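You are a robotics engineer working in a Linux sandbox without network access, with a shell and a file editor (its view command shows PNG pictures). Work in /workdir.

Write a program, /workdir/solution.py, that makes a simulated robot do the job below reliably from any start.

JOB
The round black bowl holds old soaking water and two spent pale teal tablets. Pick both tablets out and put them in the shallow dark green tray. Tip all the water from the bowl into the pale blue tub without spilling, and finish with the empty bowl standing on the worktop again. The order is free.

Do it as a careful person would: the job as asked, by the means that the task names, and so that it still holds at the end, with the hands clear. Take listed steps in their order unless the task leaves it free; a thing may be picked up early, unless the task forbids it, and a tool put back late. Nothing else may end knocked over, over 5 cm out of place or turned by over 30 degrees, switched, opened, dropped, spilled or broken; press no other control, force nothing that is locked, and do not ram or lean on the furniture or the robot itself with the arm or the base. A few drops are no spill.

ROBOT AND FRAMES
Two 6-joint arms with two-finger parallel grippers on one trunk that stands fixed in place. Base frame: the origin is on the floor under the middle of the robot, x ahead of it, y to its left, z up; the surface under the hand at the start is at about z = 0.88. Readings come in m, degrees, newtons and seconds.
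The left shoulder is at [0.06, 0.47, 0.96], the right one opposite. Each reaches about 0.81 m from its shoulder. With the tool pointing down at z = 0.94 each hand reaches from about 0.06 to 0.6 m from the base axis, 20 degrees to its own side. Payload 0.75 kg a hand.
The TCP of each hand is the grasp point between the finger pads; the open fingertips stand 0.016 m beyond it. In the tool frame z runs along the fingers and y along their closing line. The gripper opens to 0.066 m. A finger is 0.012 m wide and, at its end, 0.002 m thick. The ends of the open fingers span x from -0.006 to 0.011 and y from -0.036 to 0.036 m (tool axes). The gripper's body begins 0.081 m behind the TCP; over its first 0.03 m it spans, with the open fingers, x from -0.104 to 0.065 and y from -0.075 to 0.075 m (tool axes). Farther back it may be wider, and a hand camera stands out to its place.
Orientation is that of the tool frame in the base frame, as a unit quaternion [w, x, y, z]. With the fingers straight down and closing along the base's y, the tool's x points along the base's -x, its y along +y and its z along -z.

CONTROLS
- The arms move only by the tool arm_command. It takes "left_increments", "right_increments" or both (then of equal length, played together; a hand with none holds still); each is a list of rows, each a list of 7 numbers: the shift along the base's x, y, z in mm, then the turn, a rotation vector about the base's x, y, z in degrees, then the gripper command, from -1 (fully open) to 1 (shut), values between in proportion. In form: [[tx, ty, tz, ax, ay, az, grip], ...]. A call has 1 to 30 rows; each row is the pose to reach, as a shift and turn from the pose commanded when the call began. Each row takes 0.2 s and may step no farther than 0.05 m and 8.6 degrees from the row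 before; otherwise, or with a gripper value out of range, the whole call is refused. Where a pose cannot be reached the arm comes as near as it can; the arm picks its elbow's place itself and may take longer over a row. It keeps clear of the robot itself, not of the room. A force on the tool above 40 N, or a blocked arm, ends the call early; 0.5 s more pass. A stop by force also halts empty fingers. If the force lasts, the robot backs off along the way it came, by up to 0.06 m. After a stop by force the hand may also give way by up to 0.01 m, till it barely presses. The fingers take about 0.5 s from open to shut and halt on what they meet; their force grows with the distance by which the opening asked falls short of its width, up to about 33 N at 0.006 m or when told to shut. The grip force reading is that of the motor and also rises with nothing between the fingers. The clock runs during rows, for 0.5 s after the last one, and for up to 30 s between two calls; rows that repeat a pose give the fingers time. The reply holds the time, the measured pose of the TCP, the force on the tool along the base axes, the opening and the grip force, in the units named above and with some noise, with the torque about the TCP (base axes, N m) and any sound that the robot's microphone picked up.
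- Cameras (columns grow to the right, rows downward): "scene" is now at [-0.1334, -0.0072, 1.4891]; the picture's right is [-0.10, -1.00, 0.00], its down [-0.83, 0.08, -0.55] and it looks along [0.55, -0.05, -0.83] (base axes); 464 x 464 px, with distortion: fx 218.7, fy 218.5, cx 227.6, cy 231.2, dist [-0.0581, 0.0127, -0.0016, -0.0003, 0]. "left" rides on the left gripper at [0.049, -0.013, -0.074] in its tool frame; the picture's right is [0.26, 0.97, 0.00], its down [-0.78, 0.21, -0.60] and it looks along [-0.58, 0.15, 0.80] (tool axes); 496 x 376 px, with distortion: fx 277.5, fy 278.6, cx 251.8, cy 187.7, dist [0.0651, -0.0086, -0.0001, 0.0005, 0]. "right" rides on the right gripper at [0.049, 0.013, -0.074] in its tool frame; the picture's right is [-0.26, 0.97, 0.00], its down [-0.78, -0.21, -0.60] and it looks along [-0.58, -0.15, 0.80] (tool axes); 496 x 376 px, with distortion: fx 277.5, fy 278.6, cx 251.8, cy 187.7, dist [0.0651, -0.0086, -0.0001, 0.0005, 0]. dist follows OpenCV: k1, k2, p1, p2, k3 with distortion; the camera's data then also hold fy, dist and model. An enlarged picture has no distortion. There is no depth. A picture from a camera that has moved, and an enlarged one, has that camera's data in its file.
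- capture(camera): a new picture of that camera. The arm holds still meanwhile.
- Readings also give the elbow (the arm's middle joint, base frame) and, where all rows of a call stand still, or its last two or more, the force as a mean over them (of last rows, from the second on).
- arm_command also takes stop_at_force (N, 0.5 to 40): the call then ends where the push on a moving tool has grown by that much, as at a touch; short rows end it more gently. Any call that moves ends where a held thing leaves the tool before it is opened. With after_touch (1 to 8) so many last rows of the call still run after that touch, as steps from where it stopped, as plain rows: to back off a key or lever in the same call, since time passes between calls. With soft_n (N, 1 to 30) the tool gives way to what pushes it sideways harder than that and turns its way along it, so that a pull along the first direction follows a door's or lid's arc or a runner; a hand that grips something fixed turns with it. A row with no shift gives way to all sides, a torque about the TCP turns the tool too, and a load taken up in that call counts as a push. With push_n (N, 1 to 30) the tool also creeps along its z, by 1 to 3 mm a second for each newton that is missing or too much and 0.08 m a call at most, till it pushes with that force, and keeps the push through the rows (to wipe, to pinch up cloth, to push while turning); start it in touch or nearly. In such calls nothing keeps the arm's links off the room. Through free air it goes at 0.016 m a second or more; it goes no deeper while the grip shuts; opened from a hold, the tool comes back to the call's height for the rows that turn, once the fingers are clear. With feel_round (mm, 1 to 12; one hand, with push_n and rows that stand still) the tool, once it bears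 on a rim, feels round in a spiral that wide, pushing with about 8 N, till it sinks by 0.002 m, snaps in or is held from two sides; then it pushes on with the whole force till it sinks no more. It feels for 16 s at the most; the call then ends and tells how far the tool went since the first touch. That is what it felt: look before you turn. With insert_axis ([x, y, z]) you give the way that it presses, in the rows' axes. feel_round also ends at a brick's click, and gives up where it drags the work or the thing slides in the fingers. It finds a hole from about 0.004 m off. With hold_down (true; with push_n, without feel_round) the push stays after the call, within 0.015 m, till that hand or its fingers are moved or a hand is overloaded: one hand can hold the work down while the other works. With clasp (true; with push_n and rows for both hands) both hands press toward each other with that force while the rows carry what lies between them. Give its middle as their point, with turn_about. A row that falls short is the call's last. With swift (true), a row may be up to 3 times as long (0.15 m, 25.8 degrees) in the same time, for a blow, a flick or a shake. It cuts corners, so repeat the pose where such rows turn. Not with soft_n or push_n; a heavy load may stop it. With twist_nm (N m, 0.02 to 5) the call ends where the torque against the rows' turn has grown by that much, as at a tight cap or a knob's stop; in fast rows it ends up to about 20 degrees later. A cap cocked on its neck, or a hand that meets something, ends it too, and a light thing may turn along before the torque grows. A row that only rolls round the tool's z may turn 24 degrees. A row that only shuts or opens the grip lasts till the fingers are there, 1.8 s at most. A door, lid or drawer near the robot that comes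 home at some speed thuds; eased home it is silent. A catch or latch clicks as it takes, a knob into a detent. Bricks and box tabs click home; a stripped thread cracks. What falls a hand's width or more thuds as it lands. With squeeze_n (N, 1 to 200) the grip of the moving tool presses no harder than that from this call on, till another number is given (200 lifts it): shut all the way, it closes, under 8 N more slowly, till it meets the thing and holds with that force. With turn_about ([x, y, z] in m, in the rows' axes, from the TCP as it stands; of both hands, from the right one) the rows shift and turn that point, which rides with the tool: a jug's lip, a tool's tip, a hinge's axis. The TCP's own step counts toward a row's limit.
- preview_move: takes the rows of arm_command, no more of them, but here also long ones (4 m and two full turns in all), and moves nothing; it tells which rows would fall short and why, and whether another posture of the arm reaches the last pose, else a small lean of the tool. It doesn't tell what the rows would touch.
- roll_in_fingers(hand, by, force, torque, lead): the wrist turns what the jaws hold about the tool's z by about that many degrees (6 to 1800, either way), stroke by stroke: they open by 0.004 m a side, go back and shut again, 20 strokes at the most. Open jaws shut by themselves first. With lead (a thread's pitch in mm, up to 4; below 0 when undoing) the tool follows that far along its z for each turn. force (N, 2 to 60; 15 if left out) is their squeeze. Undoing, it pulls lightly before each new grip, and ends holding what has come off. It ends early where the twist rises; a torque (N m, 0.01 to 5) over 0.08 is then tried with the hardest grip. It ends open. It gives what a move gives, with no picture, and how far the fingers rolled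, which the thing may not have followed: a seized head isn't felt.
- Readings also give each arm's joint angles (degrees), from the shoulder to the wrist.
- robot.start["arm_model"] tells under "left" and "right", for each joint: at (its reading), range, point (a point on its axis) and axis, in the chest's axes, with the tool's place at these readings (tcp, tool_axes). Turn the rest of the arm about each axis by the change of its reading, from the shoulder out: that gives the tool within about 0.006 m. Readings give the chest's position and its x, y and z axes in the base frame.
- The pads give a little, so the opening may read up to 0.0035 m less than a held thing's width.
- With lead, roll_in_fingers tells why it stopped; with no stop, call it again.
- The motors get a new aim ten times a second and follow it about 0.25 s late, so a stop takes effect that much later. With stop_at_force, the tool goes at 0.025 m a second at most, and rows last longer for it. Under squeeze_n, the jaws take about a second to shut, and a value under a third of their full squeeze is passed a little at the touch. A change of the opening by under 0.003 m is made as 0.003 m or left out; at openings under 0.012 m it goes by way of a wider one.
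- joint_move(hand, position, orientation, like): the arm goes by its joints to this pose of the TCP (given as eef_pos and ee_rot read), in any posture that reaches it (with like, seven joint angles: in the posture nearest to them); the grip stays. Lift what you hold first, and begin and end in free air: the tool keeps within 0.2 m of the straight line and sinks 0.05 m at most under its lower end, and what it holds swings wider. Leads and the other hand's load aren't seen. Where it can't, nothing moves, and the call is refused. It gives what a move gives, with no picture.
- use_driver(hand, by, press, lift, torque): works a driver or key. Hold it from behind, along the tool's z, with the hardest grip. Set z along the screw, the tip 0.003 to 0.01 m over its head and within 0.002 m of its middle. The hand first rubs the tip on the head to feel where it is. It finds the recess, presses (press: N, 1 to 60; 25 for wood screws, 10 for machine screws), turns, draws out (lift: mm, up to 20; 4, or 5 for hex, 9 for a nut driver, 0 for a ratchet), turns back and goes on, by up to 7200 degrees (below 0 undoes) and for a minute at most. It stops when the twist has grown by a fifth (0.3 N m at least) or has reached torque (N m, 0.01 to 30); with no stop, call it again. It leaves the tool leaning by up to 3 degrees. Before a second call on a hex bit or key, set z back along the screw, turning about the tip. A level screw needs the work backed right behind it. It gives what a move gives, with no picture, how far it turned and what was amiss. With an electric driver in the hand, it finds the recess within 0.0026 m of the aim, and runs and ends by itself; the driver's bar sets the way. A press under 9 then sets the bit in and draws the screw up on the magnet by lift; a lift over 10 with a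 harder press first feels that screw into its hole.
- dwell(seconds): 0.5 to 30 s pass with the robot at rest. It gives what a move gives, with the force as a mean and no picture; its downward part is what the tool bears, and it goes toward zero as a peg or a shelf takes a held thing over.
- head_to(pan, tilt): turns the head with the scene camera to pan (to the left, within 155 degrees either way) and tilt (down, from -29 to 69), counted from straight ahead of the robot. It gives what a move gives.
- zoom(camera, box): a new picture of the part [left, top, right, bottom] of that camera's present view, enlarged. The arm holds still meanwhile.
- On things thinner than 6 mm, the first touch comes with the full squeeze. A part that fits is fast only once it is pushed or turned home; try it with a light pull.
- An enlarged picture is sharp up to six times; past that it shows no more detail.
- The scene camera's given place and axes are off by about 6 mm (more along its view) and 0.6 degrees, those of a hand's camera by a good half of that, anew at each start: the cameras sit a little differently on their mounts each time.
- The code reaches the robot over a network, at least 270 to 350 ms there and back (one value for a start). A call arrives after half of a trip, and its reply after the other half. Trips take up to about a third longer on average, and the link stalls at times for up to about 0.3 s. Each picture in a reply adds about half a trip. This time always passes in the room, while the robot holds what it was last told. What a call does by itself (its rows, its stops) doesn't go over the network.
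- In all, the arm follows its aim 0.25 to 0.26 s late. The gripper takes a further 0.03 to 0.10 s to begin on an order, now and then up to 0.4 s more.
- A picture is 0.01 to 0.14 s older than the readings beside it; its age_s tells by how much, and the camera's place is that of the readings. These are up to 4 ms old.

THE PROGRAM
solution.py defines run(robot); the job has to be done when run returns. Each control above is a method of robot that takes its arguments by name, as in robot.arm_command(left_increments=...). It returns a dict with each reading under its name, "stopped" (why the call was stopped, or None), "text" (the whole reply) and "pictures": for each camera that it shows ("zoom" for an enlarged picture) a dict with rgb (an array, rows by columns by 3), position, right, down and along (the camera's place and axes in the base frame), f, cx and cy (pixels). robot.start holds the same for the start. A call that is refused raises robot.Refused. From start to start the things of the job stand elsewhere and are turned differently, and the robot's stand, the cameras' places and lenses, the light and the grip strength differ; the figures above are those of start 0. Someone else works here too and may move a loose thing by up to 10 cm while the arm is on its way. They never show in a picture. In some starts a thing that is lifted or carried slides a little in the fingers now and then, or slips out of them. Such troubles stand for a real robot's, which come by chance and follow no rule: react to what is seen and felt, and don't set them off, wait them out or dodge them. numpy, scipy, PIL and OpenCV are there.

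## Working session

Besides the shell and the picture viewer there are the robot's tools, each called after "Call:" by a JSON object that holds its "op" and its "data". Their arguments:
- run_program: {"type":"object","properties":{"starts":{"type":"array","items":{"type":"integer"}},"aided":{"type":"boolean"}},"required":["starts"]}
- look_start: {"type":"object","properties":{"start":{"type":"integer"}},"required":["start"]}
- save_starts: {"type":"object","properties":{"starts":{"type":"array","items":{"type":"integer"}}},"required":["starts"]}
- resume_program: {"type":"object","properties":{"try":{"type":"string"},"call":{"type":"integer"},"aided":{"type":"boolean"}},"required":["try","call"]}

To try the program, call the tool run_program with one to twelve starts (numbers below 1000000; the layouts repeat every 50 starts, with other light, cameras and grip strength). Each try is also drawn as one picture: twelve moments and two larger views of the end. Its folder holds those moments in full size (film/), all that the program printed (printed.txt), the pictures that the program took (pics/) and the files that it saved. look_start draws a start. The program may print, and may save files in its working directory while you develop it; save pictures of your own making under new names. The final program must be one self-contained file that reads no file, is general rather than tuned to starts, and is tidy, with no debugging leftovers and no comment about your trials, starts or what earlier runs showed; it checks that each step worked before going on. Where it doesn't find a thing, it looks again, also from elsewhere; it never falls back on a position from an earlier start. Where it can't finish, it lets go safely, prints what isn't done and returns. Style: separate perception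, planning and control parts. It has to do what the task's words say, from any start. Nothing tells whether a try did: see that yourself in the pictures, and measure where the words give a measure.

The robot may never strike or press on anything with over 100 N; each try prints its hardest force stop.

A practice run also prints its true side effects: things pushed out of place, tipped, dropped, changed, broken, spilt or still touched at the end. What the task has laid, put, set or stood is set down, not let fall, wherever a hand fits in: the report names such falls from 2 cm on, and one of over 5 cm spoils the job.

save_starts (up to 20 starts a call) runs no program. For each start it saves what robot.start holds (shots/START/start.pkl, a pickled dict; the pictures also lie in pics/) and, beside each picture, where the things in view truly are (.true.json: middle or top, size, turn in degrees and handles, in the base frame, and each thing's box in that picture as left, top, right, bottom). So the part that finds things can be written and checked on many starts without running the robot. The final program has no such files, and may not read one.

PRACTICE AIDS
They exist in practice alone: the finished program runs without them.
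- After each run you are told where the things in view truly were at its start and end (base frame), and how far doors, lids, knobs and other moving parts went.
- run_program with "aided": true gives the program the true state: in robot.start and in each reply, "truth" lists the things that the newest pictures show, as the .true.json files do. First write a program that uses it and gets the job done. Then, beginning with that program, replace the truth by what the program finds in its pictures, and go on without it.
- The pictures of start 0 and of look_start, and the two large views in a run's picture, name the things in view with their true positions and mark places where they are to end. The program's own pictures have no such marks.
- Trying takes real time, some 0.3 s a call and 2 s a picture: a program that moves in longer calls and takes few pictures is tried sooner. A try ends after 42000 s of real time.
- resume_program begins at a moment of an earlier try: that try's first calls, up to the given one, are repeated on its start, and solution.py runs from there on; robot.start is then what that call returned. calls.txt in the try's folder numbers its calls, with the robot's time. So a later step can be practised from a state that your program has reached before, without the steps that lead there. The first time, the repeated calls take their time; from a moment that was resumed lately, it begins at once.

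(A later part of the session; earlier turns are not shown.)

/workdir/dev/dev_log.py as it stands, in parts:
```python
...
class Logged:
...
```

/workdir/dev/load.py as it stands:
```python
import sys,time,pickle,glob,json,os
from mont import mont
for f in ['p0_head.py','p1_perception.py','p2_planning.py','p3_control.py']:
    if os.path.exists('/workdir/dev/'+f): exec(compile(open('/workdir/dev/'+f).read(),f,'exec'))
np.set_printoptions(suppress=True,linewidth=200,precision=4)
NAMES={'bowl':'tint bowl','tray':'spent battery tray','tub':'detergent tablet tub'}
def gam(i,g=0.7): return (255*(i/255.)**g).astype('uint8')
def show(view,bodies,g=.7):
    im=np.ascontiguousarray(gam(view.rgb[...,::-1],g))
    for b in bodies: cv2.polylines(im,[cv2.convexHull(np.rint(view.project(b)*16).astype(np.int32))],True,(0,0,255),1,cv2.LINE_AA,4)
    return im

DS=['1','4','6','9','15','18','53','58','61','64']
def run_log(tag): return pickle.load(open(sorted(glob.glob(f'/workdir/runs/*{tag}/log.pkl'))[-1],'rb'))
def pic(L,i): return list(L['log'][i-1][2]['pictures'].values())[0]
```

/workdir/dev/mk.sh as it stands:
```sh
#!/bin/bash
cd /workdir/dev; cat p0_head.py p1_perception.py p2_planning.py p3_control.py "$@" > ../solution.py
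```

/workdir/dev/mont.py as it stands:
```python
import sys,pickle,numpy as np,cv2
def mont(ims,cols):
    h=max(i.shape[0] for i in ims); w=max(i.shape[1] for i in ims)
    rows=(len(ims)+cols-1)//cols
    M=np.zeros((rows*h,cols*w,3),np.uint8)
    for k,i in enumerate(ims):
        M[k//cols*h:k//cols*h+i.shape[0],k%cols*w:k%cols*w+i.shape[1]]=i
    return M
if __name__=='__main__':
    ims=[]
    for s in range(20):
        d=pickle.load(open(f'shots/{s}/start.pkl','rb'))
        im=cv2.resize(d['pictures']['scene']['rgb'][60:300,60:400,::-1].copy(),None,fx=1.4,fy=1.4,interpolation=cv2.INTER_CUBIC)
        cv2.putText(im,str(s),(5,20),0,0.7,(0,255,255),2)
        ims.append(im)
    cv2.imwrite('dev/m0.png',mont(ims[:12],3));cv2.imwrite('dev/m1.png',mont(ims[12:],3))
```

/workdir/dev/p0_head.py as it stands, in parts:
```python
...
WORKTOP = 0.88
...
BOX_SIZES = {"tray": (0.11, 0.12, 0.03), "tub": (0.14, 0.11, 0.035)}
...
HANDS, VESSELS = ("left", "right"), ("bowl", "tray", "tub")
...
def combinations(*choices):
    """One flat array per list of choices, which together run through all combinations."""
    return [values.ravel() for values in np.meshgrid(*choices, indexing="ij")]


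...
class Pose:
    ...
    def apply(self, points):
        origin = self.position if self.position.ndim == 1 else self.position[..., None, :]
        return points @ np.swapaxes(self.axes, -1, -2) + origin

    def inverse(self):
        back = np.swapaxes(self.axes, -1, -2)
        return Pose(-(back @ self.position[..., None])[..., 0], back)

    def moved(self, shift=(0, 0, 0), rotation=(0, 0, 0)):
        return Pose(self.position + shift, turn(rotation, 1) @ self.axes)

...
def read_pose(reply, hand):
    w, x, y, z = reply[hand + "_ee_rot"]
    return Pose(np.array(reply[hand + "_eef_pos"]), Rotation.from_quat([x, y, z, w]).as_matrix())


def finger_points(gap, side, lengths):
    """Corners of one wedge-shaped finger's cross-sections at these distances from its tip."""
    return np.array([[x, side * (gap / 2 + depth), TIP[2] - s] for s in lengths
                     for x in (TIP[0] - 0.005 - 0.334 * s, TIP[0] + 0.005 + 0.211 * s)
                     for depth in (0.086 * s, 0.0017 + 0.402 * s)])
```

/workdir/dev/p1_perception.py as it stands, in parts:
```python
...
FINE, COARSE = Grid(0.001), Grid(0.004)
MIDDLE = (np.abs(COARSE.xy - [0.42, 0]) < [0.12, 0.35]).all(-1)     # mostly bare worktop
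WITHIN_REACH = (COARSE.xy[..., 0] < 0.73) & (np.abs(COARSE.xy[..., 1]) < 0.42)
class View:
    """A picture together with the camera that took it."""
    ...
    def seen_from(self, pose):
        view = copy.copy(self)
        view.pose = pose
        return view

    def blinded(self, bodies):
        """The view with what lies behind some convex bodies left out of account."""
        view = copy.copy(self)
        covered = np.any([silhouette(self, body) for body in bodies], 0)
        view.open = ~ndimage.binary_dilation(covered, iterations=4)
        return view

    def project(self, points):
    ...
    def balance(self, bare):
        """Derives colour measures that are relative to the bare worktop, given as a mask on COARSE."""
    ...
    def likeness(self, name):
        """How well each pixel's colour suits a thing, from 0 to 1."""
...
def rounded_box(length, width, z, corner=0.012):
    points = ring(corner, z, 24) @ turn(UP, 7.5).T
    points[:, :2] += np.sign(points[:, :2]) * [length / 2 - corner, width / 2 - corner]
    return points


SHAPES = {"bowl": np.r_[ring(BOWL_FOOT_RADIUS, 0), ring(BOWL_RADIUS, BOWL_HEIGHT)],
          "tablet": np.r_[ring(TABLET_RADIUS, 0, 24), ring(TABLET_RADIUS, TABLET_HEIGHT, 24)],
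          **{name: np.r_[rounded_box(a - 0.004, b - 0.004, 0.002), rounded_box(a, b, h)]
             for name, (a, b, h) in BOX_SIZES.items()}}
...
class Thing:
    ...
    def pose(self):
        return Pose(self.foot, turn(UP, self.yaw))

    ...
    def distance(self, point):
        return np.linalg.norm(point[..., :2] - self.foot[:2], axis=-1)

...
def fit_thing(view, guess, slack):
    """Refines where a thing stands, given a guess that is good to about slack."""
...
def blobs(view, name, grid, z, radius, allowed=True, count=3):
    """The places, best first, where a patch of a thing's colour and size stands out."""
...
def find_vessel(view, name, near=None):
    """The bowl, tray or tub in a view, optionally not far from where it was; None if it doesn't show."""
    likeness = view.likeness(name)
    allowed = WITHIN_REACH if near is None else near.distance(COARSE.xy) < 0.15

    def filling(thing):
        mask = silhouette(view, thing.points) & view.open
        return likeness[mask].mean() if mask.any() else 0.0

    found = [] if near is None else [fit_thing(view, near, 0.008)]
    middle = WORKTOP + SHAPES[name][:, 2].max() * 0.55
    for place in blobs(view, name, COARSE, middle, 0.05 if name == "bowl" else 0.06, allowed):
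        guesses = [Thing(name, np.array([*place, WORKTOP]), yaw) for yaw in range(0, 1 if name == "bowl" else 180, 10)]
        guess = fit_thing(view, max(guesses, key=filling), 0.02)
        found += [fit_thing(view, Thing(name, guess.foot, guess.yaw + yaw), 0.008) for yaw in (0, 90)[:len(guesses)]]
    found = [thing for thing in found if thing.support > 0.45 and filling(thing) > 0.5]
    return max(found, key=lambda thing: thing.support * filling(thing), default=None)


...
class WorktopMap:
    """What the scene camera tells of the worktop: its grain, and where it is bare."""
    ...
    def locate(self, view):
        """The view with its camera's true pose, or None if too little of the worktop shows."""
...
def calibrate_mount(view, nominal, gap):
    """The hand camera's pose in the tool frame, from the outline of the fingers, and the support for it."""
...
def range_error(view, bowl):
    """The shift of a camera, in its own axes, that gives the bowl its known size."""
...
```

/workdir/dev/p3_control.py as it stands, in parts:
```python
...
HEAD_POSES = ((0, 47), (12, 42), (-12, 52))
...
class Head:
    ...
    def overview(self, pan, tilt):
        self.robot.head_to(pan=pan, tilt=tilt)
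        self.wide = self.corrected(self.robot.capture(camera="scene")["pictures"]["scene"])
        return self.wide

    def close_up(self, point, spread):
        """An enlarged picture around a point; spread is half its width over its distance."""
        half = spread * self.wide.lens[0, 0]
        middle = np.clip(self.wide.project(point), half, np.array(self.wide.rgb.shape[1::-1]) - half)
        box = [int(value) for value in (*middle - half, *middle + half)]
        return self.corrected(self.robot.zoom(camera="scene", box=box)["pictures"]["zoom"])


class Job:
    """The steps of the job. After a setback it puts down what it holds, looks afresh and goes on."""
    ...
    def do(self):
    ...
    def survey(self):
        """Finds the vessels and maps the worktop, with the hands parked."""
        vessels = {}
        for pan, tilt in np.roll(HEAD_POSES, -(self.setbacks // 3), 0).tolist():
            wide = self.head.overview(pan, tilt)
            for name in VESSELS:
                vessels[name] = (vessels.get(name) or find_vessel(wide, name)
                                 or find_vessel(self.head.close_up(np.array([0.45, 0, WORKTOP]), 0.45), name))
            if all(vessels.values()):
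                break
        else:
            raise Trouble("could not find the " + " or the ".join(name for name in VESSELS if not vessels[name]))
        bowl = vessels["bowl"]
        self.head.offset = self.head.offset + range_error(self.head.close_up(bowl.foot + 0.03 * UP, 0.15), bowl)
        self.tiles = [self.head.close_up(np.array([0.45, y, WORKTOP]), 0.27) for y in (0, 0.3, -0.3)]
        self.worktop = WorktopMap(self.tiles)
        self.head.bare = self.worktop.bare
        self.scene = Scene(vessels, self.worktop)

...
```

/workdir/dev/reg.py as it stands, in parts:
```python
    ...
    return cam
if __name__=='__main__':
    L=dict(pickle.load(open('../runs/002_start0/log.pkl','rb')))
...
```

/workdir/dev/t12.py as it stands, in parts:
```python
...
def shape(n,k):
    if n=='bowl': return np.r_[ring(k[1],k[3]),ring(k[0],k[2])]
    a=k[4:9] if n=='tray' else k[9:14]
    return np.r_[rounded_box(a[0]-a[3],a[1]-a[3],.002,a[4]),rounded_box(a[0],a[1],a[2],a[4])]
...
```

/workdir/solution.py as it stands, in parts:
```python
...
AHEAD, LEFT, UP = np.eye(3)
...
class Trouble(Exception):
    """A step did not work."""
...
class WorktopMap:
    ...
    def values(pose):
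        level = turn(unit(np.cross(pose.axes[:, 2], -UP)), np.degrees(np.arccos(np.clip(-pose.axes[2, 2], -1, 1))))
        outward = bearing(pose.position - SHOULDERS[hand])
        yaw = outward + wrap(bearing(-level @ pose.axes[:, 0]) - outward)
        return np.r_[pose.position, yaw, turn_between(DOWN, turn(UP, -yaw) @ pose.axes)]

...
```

View /workdir/dev/v.png

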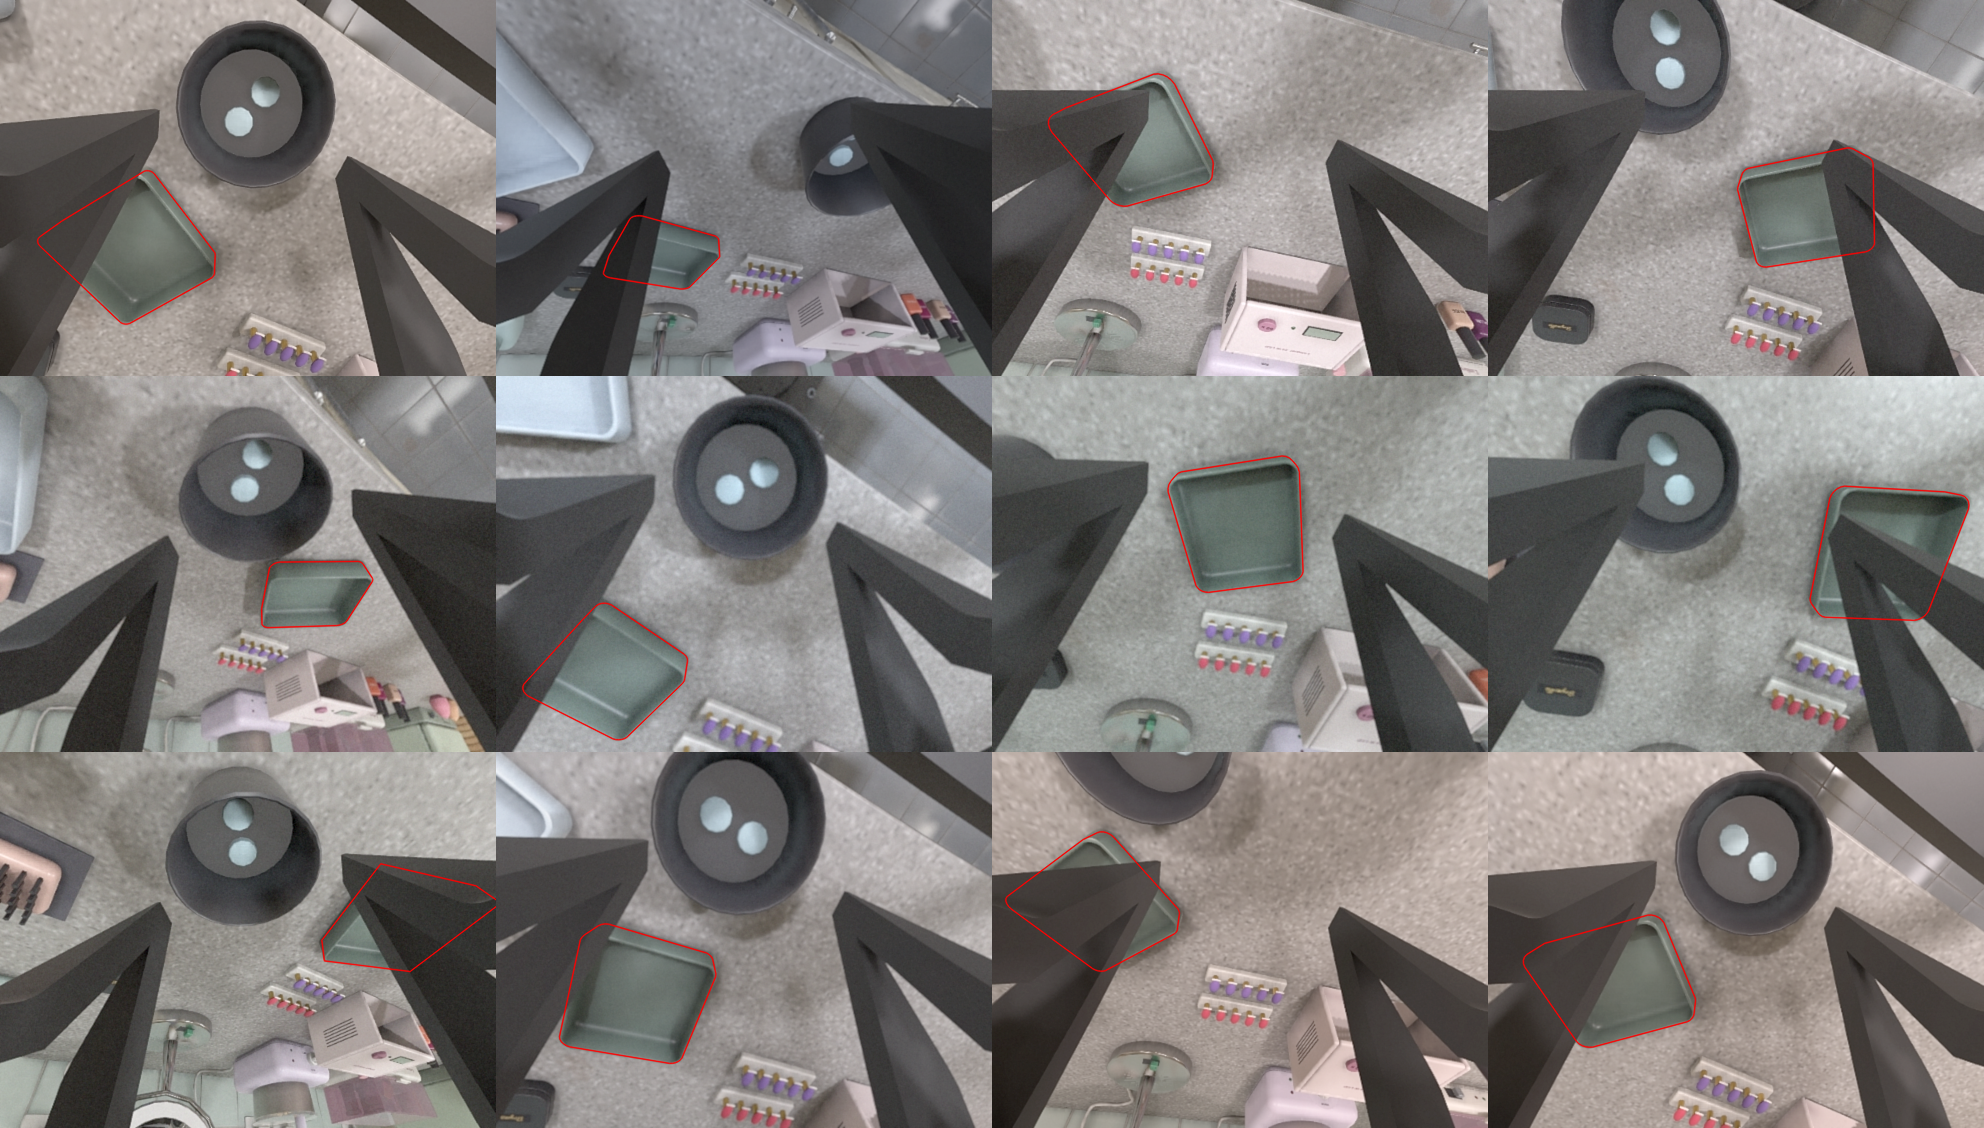

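```bash
cd /workdir/dev; cat > t23.py <<'E'
from load import *
data=[]
for f in DS:
    L=pickle.load(open(f'../runs/005_start{f}/log.pkl','rb')); T={t['name']:t for t in L['truth']}
    tiles=[View(p).balance(MIDDLE) for p in L['tiles']]
    off=np.zeros(3)
    for v in tiles:
        bb=find_vessel(v,'bowl')
        if bb is not None and bb.support>.7: off=range_error(v,bb); break
    tiles=[v.seen_from(v.pose.moved(v.pose.axes@off)).balance(MIDDLE) for v in tiles]
    M=WorktopMap(tiles)
    views=[('T',v) for v in tiles]
    for h,rep,p,tr in L['hand']:
        v0=View(p); v=M.locate(v0)
        if v is not None:
            nominal=read_pose(L['start'],h).inverse()@View(L['start']['pictures'][h]).pose
            mount,s=calibrate_mount(v,nominal,.066); pose=v.pose@mount.inverse()
            views.append((h[0],v.blinded([pose.apply(finger_points(.066,sd,(0,.06))) for sd in (-1,1)])))
    data.append((f,T,views))
pickle.dump(data,open('views.pkl','wb'))
for n,(a,b,h) in BOX_SIZES.items():
  for z0,z1,ins,grow in [(0.002,h,.004,0),(0,h-.005,.003,0),(.0025,h-.0025,.003,0),(.005,h,.003,0),(.005,h,.003,-.001),(.005,h,.006,0),(.007,h,.002,0),(0.002,h,.012,0)]:
    SHAPES[n]=np.r_[rounded_box(a-ins+grow,b-ins+grow,z0),rounded_box(a+grow,b+grow,z1)]
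    D=[];S=[];SH=[];E=[]
    for f,T,views in data:
        t=T[NAMES[n]]; fits=[]
        for tag,v in views:
            g=Thing(n,np.array([*t['centre'][:2],WORKTOP]),t['yaw'])
            px=v.project(g.points)
            if px.min()<5 or (px>np.array(v.rgb.shape[1::-1])-5).any(): continue
            g=fit_thing(v,fit_thing(v,g,0.02),.008); fits.append((tag,g))
        ref=[g for tag,g in fits if tag=='T']
        if not ref: continue
        S.append(ref[0].support); E.append(ref[0].foot[:2]-t['centre'][:2])
        for tag,g in fits:
            if tag!='T' and g.support>.4: D.append(g.foot[:2]-ref[0].foot[:2]); SH.append(g.support)
    print(n,z0,z1,ins,grow,'hand-scene',(np.mean(D,0)*1000).round(1),(np.std(D,0)*1000).round(1),len(D),'supp %.2f %.2f'%(np.mean(S),np.mean(SH)),'err',(np.mean(E,0)*1000).round(1))
E
python t23.py 2>&1 | grep -v Warn
```

```text
tray 0.002 0.03 0.004 0 hand-scene [-1.8 -0.6] [1.7 1.9] 14 supp 0.71 0.70 err [1.9 1.8]
tray 0 0.024999999999999998 0.003 0 hand-scene [-1.   0.1] [1.4 2.5] 15 supp 0.97 0.84 err [4.1 2.2]
tray 0.0025 0.0275 0.003 0 hand-scene [-0.9 -0.2] [1.  1.8] 14 supp 0.98 0.83 err [1.7 1.8]
tray 0.005 0.03 0.003 0 hand-scene [-0.3 -0.5] [1.2 1.4] 14 supp 0.94 0.76 err [-0.5  1.4]
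tray 0.005 0.03 0.003 -0.001 hand-scene [-0.  -0.3] [0.9 1. ] 14 supp 0.97 0.83 err [-1.   1.5]
tray 0.005 0.03 0.006 0 hand-scene [ 0.1 -0.3] [0.8 0.8] 14 supp 0.97 0.82 err [-2.   1.4]
tray 0.007 0.03 0.002 0 hand-scene [ 0.4 -0.5] [1.1 1.5] 14 supp 0.93 0.78 err [-1.6  1.4]
tray 0.002 0.03 0.012 0 hand-scene [0.2 0. ] [1.  1.5] 14 supp 0.91 0.81 err [-2.6  1. ]
tub 0.002 0.035 0.004 0 hand-scene [-1.2 -0. ] [0. 0.] 1 supp 0.82 0.99 err [-0.7  0.6]
tub 0 0.030000000000000002 0.003 0 hand-scene [-3.3  0.3] [0. 0.] 1 supp 0.89 0.64 err [ 1.7 -0.1]
tub 0.0025 0.0325 0.003 0 hand-scene [-2.1  0.2] [0. 0.] 1 supp 0.90 0.95 err [-0.   0.5]
tub 0.005 0.035 0.003 0 hand-scene [-0.7 -0.3] [0. 0.] 1 supp 0.88 1.00 err [-1.8  1. ]
tub 0.005 0.035 0.003 -0.001 hand-scene [-1.1 -0.5] [0. 0.] 1 supp 0.90 0.98 err [-2.3  1.1]
tub 0.005 0.035 0.006 0 hand-scene [-1.2 -1. ] [0. 0.] 1 supp 0.84 0.93 err [-3.4  1.4]
tub 0.007 0.035 0.002 0 hand-scene [-0.5 -0.4] [0. 0.] 1 supp 0.90 1.00 err [-2.3  1.7]
tub 0.002 0.035 0.012 0 hand-scene [-2.5 -1.1] [0. 0.] 1 supp 0.71 0.68 err [-4.5  2.1]
```

```bash
cd /workdir/dev; python - <<'E'
s=open('p1_perception.py').read()
s=s.replace("np.r_[rounded_box(a - 0.004, b - 0.004, 0.002), rounded_box(a, b, h)]","np.r_[rounded_box(a - 0.004, b - 0.004, 0.005), rounded_box(a, b, h)]")
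open('p1_perception.py','w').write(s)
E
python t20.py
```

```text
1 |  7/  0/0.93 13/  0/1.00  6/  0/0.51 |  9/  0/1.00 15/  0/1.00  6/ -0/0.58 | l 3.1 l-8 pl 20.0 l20 | l 3.1 l-8 pl 20.0 l20 | right lean -0 to 180 lip [81 68 53 47 42 36 30 17 15 24] | 0.7 0.5
4 |  7/  0/0.98  9/  1/1.00  8/ -1/0.99 |  8/  0/1.00 10/  8/0.95  9/ -2/1.00 | l 2.9 l-8 pl 3.1 l45 | l 2.9 l-8 pl 3.1 l45 | 0.4 0.1
6 |  9/  0/0.99  9/ -0/0.95 11/  0/1.00 | 10/  0/1.00 10/ -6/0.92 12/  0/1.00 | l 1.2 l16 pl 22.9 l15 | r 3.4 l16 pl 2.0 l50 | l -2.3 l16 pl 22.9 l15 | r 1.0 l-4 pl 0.8 l50 | right lean -20 to 150 lip [81 68 52 46 40 35 29 16 15 19] | 2.0 0.4
9 |  7/  0/0.98 10/  3/0.86  8/  0/1.00 |  6/  0/1.00  7/ 10/0.84  6/  0/1.00 | l 3.1 l16 pl 17.5 l35 | l 3.1 l-8 pl 16.0 l35 | right lean -20 to -60 lip [81 68 40 37 34 30 25 13 12 12] | 0.6 0.5
15 | 15/  0/0.97 12/  0/1.00 16/  0/1.00 | 15/  0/1.00 13/ -2/0.97 16/  0/1.00 | l 2.9 l-8 pl 22.9 l-10 | l 2.8 l-8 pl 22.9 l-10 | right lean 20 to 180 lip [81 68 46 41 36 31 26 13 12 14] | 2.0 0.6
18 | 14/  0/0.98 14/ -0/1.00  7/  0/0.95 | 15/  0/1.00 16/  2/1.00  9/  1/1.00 | l 3.1 l-8 pl 22.3 l-15 | l 3.1 l-8 pl 22.3 l-15 | right lean 30 to 135 lip [81 68 40 37 34 30 25 13 12 12] | 1.0 0.3
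53 | None 23/ 90/0.71 13/  0/1.00 | 13/  0/1.00  9/-89/0.70 11/  0/1.00 | l 3.1 l-8 pl 22.3 l-15 | r 2.9 l16 pl 12.8 l35 | l 3.1 l-8 pl 22.3 l-15 | right lean 30 to 135 lip [81 68 54 49 43 37 30 17 12 12] | 1.1 0.5
58 |  9/  0/0.98  8/  0/1.00  8/  1/1.00 |  8/  0/1.00  7/ -6/0.90  7/  2/1.00 | l 3.4 l16 pl 22.9 l15 | l 3.4 l16 pl 22.9 l15 | right lean 30 to 135 lip [81 68 52 46 41 35 29 16 12 16] | 1.5 0.3
61 |  8/  0/0.98  9/ -0/1.00 11/ -0/0.95 |  6/  0/1.00  8/  2/1.00 11/  0/1.00 | l 3.1 l-8 pl 17.4 l20 | l 3.1 l-8 pl 17.4 l20 | right lean 30 to 150 lip [81 68 41 38 34 30 25 13 12 12] | 0.7 0.3
64 |  7/  0/0.98  8/  0/1.00  6/ -1/0.75 |  9/  0/1.00 10/ -4/0.98  8/ -0/0.97 | l 3.4 l16 pl 9.0 l40 | l 3.4 l16 pl 9.0 l40 | right lean -20 to 165 lip [81 68 41 38 34 30 25 13 12 12] | 0.4 0.4
```

```bash
cd /workdir/dev; cat > t21.py <<'E'
from load import *
ims=[]
for f,key in [('53','all'),('53','wide'),('1','all'),('9','wide')]:
    L=pickle.load(open(f'../runs/005_start{f}/log.pkl','rb')); T={t['name']:t for t in L['truth']}
    v=View(L[key]).balance(MIDDLE)
    V=[find_vessel(v,n) for n in VESSELS]; print(V)
    px=v.project(np.array([[.62,.3,.88],[.22,-.3,.88]])).astype(int); sl=np.s_[max(px[0,1]-20,0):px[1,1],max(px[1,0]*0+px[0,0]-30,0):px[1,0]]
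    for im in (show(v,[t.points for t in V if t]),np.dstack([v.likeness(n)*255 for n in ('tub','tray','bowl')]).astype('uint8')):
        c=im[sl]; ims.append(cv2.resize(c,(700,420)))
cv2.imwrite('v.png',mont(ims,2))
E
python t21.py
```

```text
[None, Thing(name='tray', foot=array([0.4619, 0.0323, 0.88  ]), yaw=np.float64(183.87710510264054), support=np.float64(0.7073170731707317)), Thing(name='tub', foot=array([ 0.3685, -0.1272,  0.88  ]), yaw=np.float64(70.3214988880777), support=np.float64(1.0))]
[Thing(name='bowl', foot=array([0.297, 0.056, 0.88 ]), yaw=np.float64(-7.050966834785901e-07), support=np.float64(1.0)), Thing(name='tray', foot=array([0.4631, 0.0512, 0.88  ]), yaw=np.float64(5.352099248874339), support=np.float64(0.7021276595744681)), Thing(name='tub', foot=array([ 0.3711, -0.1258,  0.88  ]), yaw=np.float64(70.3520508621705), support=np.float64(1.0))]
[Thing(name='bowl', foot=array([0.3262, 0.0752, 0.88  ]), yaw=np.float64(-2.4307458943312935e-05), support=np.float64(0.9322033898305084)), Thing(name='tray', foot=array([0.4945, 0.0419, 0.88  ]), yaw=np.float64(150.2729292232476), support=np.float64(1.0)), Thing(name='tub', foot=array([ 0.3428, -0.1889,  0.88  ]), yaw=np.float64(47.306840480652454), support=np.float64(0.5095541401273885))]
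[Thing(name='bowl', foot=array([0.3362, 0.0942, 0.88  ]), yaw=np.float64(-1.914520145102262e-06), support=np.float64(1.0)), Thing(name='tray', foot=array([0.5591, 0.0709, 0.88  ]), yaw=np.float64(-2.1097464104316273), support=np.float64(0.8409090909090909)), Thing(name='tub', foot=array([ 0.3449, -0.0818,  0.88  ]), yaw=np.float64(118.44592069099697), support=np.float64(1.0))]
```

View /workdir/dev/v.png

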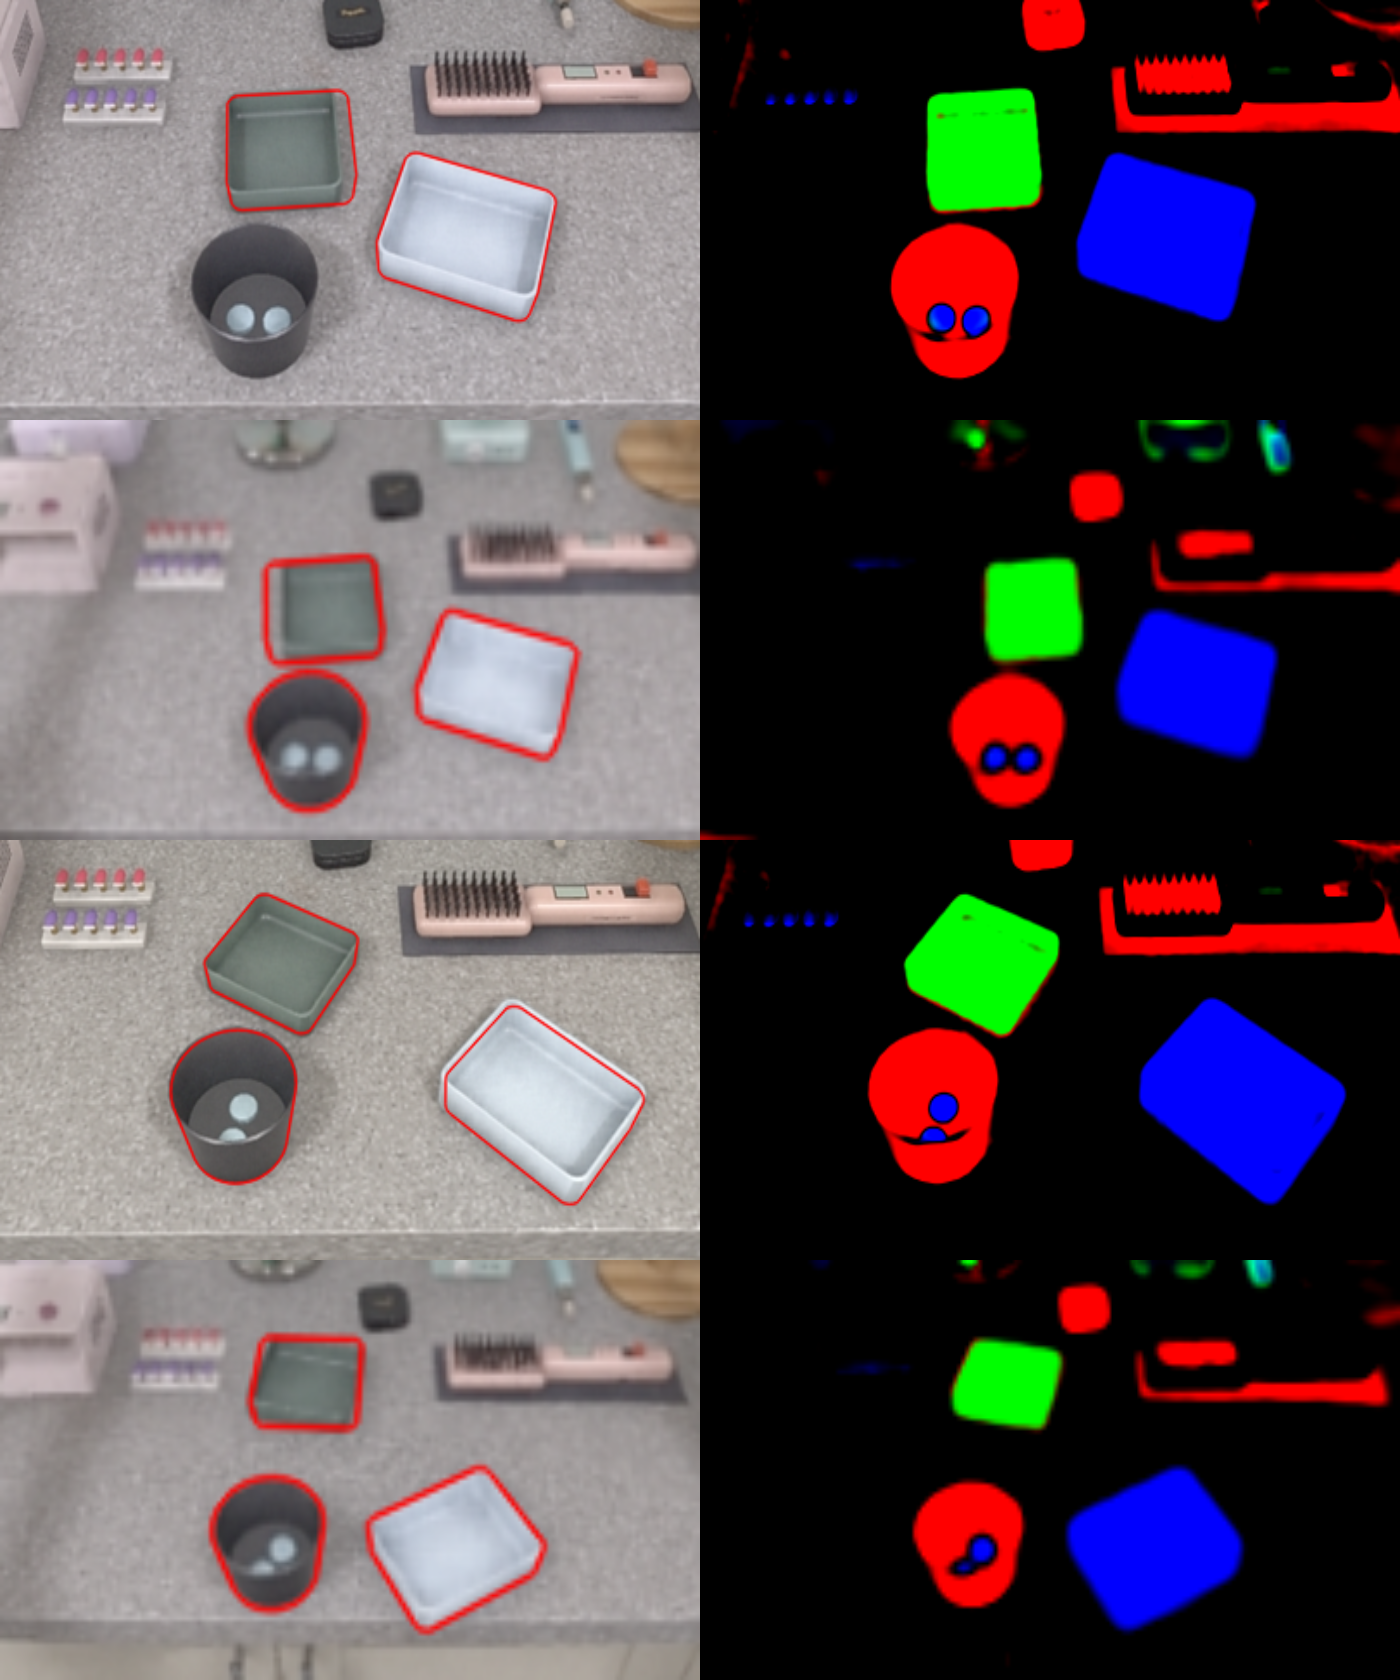

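```bash
cd /workdir/dev; cat > t24.py <<'E'
from load import *
for f in DS:
    L=pickle.load(open(f'../runs/005_start{f}/log.pkl','rb')); T={t['name']:t for t in L['truth']}
    w=View(L['wide']).balance(MIDDLE); v=View(L['all']).balance(MIDDLE); b=find_vessel(w,'bowl')
    off=range_error(v,b)
    o=[]
    for v in (w,v):
        v=v.seen_from(v.pose.moved(v.pose.axes@off)).balance(MIDDLE); V={n:find_vessel(v,n) for n in VESSELS}
        o.append(' '.join('None' if t is None else '%2.0f/%3.0f/%.2f'%(1000*t.distance(np.array(T[NAMES[n]]['centre'])),(t.yaw-T[NAMES[n]]['yaw']+90)%180-90 if n!='bowl' else 0,t.support) for n,t in V.items()))
    print(f,(off*1000).round(1),*o,sep=' | ')
    if f=='53':
        v=View(L['all']).balance(MIDDLE)
        for p in blobs(v,'bowl',COARSE,WORKTOP+.033,.05,WITHIN_REACH):
            g=fit_thing(v,Thing('bowl',np.array([*p,WORKTOP])),.02); print(p,g,fit_thing(v,g,.008),T['tint bowl']['centre'])
E
python t24.py
```

```text
1 | [-1.9  2.4 19. ] |  8/  0/1.00 11/ -3/0.98  9/ -0/1.00 |  7/  0/0.99 10/ -0/1.00  8/  0/1.00
4 | [ 0.1 -0.  -0.5] |  8/  0/1.00 10/  8/0.95  9/ -2/1.00 |  7/  0/0.98  9/  1/1.00  8/ -1/0.99
6 | [-0.1 -0.6 -5.6] | 10/  0/1.00 11/ -5/0.95 11/  0/1.00 |  9/  0/0.98 10/ -1/1.00 10/  0/1.00
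9 | [  1.2  -1.2 -10.1] |  6/  0/1.00  4/  9/0.91  5/  0/1.00 |  7/  0/0.98  7/  1/1.00  8/  0/1.00
15 | [ 0.6 -0.4 -8.7] | 15/  0/1.00 14/ -1/1.00 15/  1/1.00 | 15/  0/0.98 15/  0/1.00 16/  0/1.00
18 | [-1.   0.9  5.7] | 14/  0/1.00 15/ -3/0.98 10/  2/0.99 | 14/  0/0.96 13/  0/1.00  9/  0/0.94
53 | [  0.9  -1.8 -11.5] | 13/  0/1.00 13/  7/0.85 13/  0/1.00 | 15/  0/0.97 15/  0/0.98 15/  0/1.00
[0.324 0.056] Thing(name='bowl', foot=array([0.3231, 0.0514, 0.88  ]), yaw=np.float64(2.4513425529282333e-06), support=np.float64(0.4067796610169492)) Thing(name='bowl', foot=array([0.3228, 0.0516, 0.88  ]), yaw=np.float64(-2.150715446320685e-06), support=np.float64(0.3728813559322034)) [0.302, 0.068, 0.91]
[ 0.612 -0.032] Thing(name='bowl', foot=array([ 0.6389, -0.0451,  0.88  ]), yaw=np.float64(1.8244651424437875e-06), support=np.float64(0.3516483516483517)) Thing(name='bowl', foot=array([ 0.6385, -0.0452,  0.88  ]), yaw=np.float64(3.631038420825474e-06), support=np.float64(0.37362637362637363)) [0.302, 0.068, 0.91]
[ 0.512 -0.156] Thing(name='bowl', foot=array([ 0.4925, -0.158 ,  0.88  ]), yaw=np.float64(-3.063055787274564e-06), support=np.float64(0.4563106796116505)) Thing(name='bowl', foot=array([ 0.494 , -0.1571,  0.88  ]), yaw=np.float64(-2.351998180102895e-06), support=np.float64(0.49019607843137253)) [0.302, 0.068, 0.91]
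58 | [ 0.4 -0.3 -2. ] |  8/  0/1.00  7/ -6/0.92  8/  2/1.00 | None  8/  0/1.00  9/  1/0.99
61 | [-2.1  1.7 10.4] |  7/  0/1.00  8/  3/0.96  8/  0/1.00 |  8/  0/0.98 10/ -1/1.00  9/  0/0.98
64 | [-0.1  0.   0.4] |  9/  0/1.00 11/  4/1.00  8/ -0/0.97 |  7/  0/0.98  8/  0/1.00  6/ -1/0.75
```

```bash
cd /workdir/dev; python - <<'E'
s=open('p1_perception.py').read()
old=s[s.index("    for place in blobs(view, name, COARSE, middle"):s.index("    found = [thing for thing in found if thing.support")]
new='''    shifts = np.stack(combinations(*[np.arange(-0.024, 0.025, 0.008)] * 2, [0]), -1)
    yaws = [0] if name == "bowl" else range(0, 180, 10)
    for place in blobs(view, name, COARSE, middle, 0.05 if name == "bowl" else 0.06, allowed):
        guess = max((Thing(name, np.array([*place, WORKTOP]), yaw) for yaw in yaws), key=filling)
        guess = max((Thing(name, guess.foot + shift, guess.yaw) for shift in shifts), key=filling)
        if filling(guess) > 0.4:
            guess = fit_thing(view, guess, 0.015)
            found += [fit_thing(view, Thing(name, guess.foot, guess.yaw + yaw), 0.008) for yaw in (0, 90)[:len(yaws)]]
'''
s=s.replace(old,new)
open('p1_perception.py','w').write(s)
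E
time python t24.py | grep -v '^\['; time python t20.py | cut -c1-100
```

```text
1 | [-1.9  2.4 19. ] |  8/  0/1.00 11/ -3/0.98  9/ -0/1.00 |  7/  0/0.99 10/ -0/1.00  8/  0/1.00
4 | [ 0.1 -0.  -0.5] |  8/  0/1.00 10/  8/0.95  9/ -2/1.00 |  7/  0/0.98  9/  1/1.00  8/ -1/0.99
6 | [-0.1 -0.6 -5.6] | 10/  0/1.00 11/ -5/0.95 11/  0/1.00 |  9/  0/0.98 10/ -1/1.00 10/  0/1.00
9 | [  1.2  -1.2 -10.1] |  6/  0/1.00  4/  9/0.91  5/  0/1.00 |  7/  0/0.98  7/  1/1.00  8/  0/1.00
15 | [ 0.6 -0.4 -8.7] | 15/  0/1.00 14/ -1/1.00 15/  1/1.00 | 15/  0/0.98 15/  0/1.00 16/  0/1.00
18 | [-1.   0.9  5.7] | 14/  0/1.00 15/ -3/0.98 10/  2/0.99 | 14/  0/0.96 13/  0/1.00  9/  0/0.94
53 | [  0.9  -1.8 -11.5] | 13/  0/1.00 13/  7/0.85 13/  0/1.00 | 15/  0/0.97 15/  0/0.99 15/  0/1.00
58 | [ 0.4 -0.3 -2. ] |  8/  0/1.00  7/ -6/0.92  8/  2/1.00 |  9/  0/0.98  8/  0/1.00  9/  1/0.99
61 | [-2.1  1.7 10.4] |  7/  0/1.00  8/ -5/0.98  8/  0/1.00 |  8/  0/0.98 10/ -1/1.00  9/  0/0.98
64 | [-0.1  0.   0.4] |  9/  0/1.00 11/  4/1.00  8/ -0/0.97 |  7/  0/0.98  8/  0/1.00  6/ -1/0.75
1 |  7/  0/0.93 13/  0/1.00  6/  0/0.51 |  9/  0/1.00 15/  0/1.00 16/ -0/0.53 | l 3.1 l-8 pl 20.0 l2
4 |  7/  0/0.98  9/  1/1.00  8/ -1/0.99 |  8/  0/1.00 10/  8/0.95  9/ -2/1.00 | l 2.9 l-8 pl 3.1 l45
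6 |  9/  0/0.99  9/ -0/0.95 11/  0/1.00 | 10/  0/1.00 10/ -6/0.92 12/  0/1.00 | l 1.2 l16 pl 22.9 l1
9 |  7/  0/0.98 10/  3/0.86  8/  0/1.00 |  6/  0/1.00  7/ 10/0.84  6/  0/1.00 | l 3.1 l16 pl 17.5 l3
15 | 15/  0/0.97 12/  0/1.00 16/  0/1.00 | 15/  0/1.00 13/ -2/0.97 16/  0/1.00 | l 2.9 l-8 pl 22.9 l
18 | 14/  0/0.98 14/ -0/1.00  7/  0/0.95 | 15/  0/1.00 16/  2/1.00  9/  1/1.00 | l 3.1 l-8 pl 22.3 l
53 | 15/  0/0.97 23/ 90/0.71 13/  0/1.00 | 13/  0/1.00  9/-89/0.70 11/  0/1.00 | l 3.1 l-8 pl 22.3 l
58 |  9/  0/0.98  8/  0/1.00  8/  1/1.00 |  8/  0/1.00  7/ -6/0.90  7/  2/1.00 | l 3.4 l16 pl 22.9 l
61 |  8/  0/0.98  9/ -0/1.00 11/ -0/0.95 |  6/  0/1.00  7/ -3/1.00 11/  0/1.00 | l 3.1 l-8 pl 17.4 l
64 |  7/  0/0.98  8/  0/1.00  6/ -1/0.75 |  9/  0/1.00 10/ -4/0.98  8/ -0/0.97 | l 3.4 l16 pl 9.0 l4
real	0m6.026s
user	0m6.164s
sys	0m0.062s

real	0m21.648s
user	0m20.601s
sys	0m1.320s
```

```bash
cd /workdir/dev; python - <<'E'
s=open('p3_control.py').read()
old=s[s.index("        vessels = {}\n        for pan, tilt in np.roll"):s.index("        self.tiles = [self.head.close_up(np.array([0.45, y")]
new='''        vessels = dict.fromkeys(VESSELS)
        for pan, tilt in np.roll(HEAD_POSES, -(self.setbacks // 3), 0).tolist():
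            wide = self.head.overview(pan, tilt)
            bowl = find_vessel(wide, "bowl")
            if bowl is not None:
                self.head.offset = self.head.offset + range_error(self.head.close_up(bowl.foot + 0.03 * UP, 0.15), bowl)
                view = self.head.close_up(np.array([0.45, 0, WORKTOP]), 0.45)
                vessels = {name: find_vessel(view, name) or find_vessel(wide, name) for name in VESSELS}
                if all(vessels.values()):
                    break
        else:
            raise Trouble("could not find the " + " or the ".join(name for name in VESSELS if not vessels[name]))
'''
s=s.replace(old,new)
open('p3_control.py','w').write(s)
E
./mk.sh dev_log.py; python -m pyflakes ../solution.py 2>&1 | head
```

```text
python3.13: No module named pyflakes
```

Call:
{"op": "run_program", "data": {"starts": [0], "aided": true}}

```text
start 0: the program crashed; ended at 10 s after 10 calls; force stops 0; side effects: none; picture: runs/010_start0/film.png
truly, at the start (base frame, m): cleaning tablet middle [0.317, 0.102, 0.888], turned -173.0 degrees; spent battery tray middle [0.547, 0.082, 0.895], turned 158.0 degrees; cleaning tablet middle [0.349, 0.106, 0.888], turned -173.0 degrees; tint bowl middle [0.333, 0.104, 0.91], turned -173.0 degrees; detergent tablet tub middle [0.44, -0.108, 0.897], turned -45.0 degrees; brush cup middle [0.448, -0.53, 0.928], turned 0.0 degrees; powder brush middle [0.42, -0.65, 0.888], turned 0.0 degrees; powder brush middle [0.42, -0.685, 0.888], turned 0.0 degrees; comb middle [0.583, -0.45, 0.883], turned -90.0 degrees; press-on nail holder middle [0.578, 0.28, 0.894], turned -90.0 degrees
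truly, at the end (base frame, m): cleaning tablet middle [0.317, 0.102, 0.888], turned -173.0 degrees; spent battery tray middle [0.547, 0.082, 0.895], turned 158.0 degrees; cleaning tablet middle [0.349, 0.106, 0.888], turned -173.0 degrees; tint bowl middle [0.333, 0.104, 0.91], turned -173.0 degrees; detergent tablet tub middle [0.44, -0.108, 0.897], turned -45.0 degrees; brush cup middle [0.448, -0.53, 0.928], turned 0.0 degrees; powder brush middle [0.42, -0.65, 0.888], turned 0.0 degrees; nail lamp start button middle [0.593, 0.415, 0.968], slid to -0.0 (shut 0.0, open 0.003); powder brush middle [0.42, -0.685, 0.888], turned 0.0 degrees; comb middle [0.583, -0.45, 0.883], turned -90.0 degrees; nail polish cap middle [0.596, 0.615, 0.936], turned -63.0 degrees; nail lamp middle [0.623, 0.46, 0.922], turned -90.0 degrees; nail polish bottle middle [0.596, 0.615, 0.905], turned -63.0 degrees; nail polish cap middle [0.608, 0.66, 0.936], turned -72.0 degrees; press-on nail holder middle [0.578, 0.28, 0.894], turned -90.0 degrees; nail polish cap middle [0.596, 0.705, 0.936], turned -81.0 degrees
truly, parts that move: nail lamp start button slides from 0 (shut) to 3 (open) mm: -0 at the start, -0 to -0 on the way, -0 at the end; heated hair brush switch slides from 0 (shut) to 13 (open) mm: -0 at the start, -0 to -0 on the way, -0 at the end
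Traceback (most recent call last):
  File "solution.py", line 1357, in run
    try: _run(LOG)
         ~~~~^^^^^
  File "solution.py", line 1321, in run
    Job(robot).do()
    ~~~~~~~~~~~~~^^
  File "solution.py", line 939, in do
    self.move_tablets()
    ~~~~~~~~~~~~~~~~~^^
  File "solution.py", line 1341, in w
    try: r=f(*a,**k)
           ~^^^^^^^^
  File "solution.py", line 1058, in move_tablets
    self.find_all_tablets()
    ~~~~~~~~~~~~~~~~~~~~~^^
  File "solution.py", line 1053, in find_all_tablets
    search()
    ~~~~~~^^
  File "solution.py", line 1047, in <lambda>
    searches = [lambda: self.note_tablets(self.head.close_up(self.scene.vessels["tray"].foot, 0.15), "tray"),
                        ~~~~~~~~~~~~~~~~~^^^^^^^^^^^^^^^^^^^^^^^^^^^^^^^^^^^^^^^^^^^^^^^^^^^^^^^^^^^^^^^^^^^
  File "solution.py", line 1003, in note_tablets
    found = find_tablets(view, self.scene.vessels[name].outside_by(COARSE.xy) < -0.01, WORKTOP + FLOOR)
                               ~~~~~~~~~~~~~~~~~~~~~~~~~~~~~~~~~~~^^^^^^^^^^^
  File "solution.py", line 262, in outside_by
    beyond = np.abs(self.pose.inverse().apply(points)[..., :2]) - np.array(BOX_SIZES[self.name][:2]) / 2 + 0.012
                    ~~~~~~~~~~~~~~~~~~~~~~~~~^^^^^^^^
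  File "solution.py", line 81, in apply
    return points @ np.swapaxes(self.axes, -1, -2) + origin
           ~~~~~~~^~~~~~~~~~~~~~~~~~~~~~~~~~~~~~~~
ValueError: matmul: Input operand 1 has a mismatch in its core dimension 0, with gufunc signature (n?,k),(k,m?)->(n?,m?) (size 3 is different from 2)
```

```bash
cd /workdir/dev; sed -i 's/self.scene.vessels\[name\].outside_by(COARSE.xy) < -0.01/self.scene.vessels[name].outside_by(COARSE.at(WORKTOP)) < -0.01/' p3_control.py; grep -n "COARSE.xy" p3_control.py
cat > replay.py <<'E'
# replays a logged run offline as far as the calls agree in name; use for debugging perception/planning
import sys,pickle,glob,traceback
from load import *
exec(compile(open('/workdir/dev/dev_log.py').read(),'dev_log.py','exec'))
class End(BaseException): pass
class R:
    replay=True
    class Refused(Exception): pass
    def __init__(s,L,n): s.start=L['start']; s.log=L['log'][:n]; s.i=0
    def __getattr__(s,n):
        def f(**k):
            if s.i>=len(s.log) or s.log[s.i][0]!=n: raise End(s.i,n,k)
            s.i+=1; return s.log[s.i-1][2]
        return f
def replay(tag,n=None):
    global JOB,LOG
    LOG=Logged(R(run_log(tag),n)); JOB=Job(LOG)
    try: JOB.do()
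    except End as e: print('replay ended',str(e.args)[:200])
    return JOB,LOG
if __name__=='__main__':
    replay(sys.argv[1],int(sys.argv[2]) if len(sys.argv)>2 else None)
    for n,t in LOG.notes[-12:]: print(n,t)
E
python replay.py 010_start0; ./mk.sh dev_log.py
```

```text
306:        found = find_tablets(view, tablet.distance(COARSE.xy) < 0.012, tablet.foot[2])Traceback (most recent call last):
  File "/workdir/dev/replay.py", line 22, in <module>
    replay(sys.argv[1],int(sys.argv[2]) if len(sys.argv)>2 else None)
    ~~~~~~^^^^^^^^^^^^^^^^^^^^^^^^^^^^^^^^^^^^^^^^^^^^^^^^^^^^^^^^^^^
  File "/workdir/dev/replay.py", line 17, in replay
    LOG=Logged(R(run_log(tag),n)); JOB=Job(LOG)
                 ~~~~~~~^^^^^
  File "/workdir/dev/load.py", line 14, in run_log
    def run_log(tag): return pickle.load(open(sorted(glob.glob(f'/workdir/runs/*{tag}/log.pkl'))[-1],'rb'))
                                              ~~~~~~~~~~~~~~~~~~~~~~~~~~~~~~~~~~~~~~~~~~~~~~~~~~^^^^
IndexError: list index out of range
```

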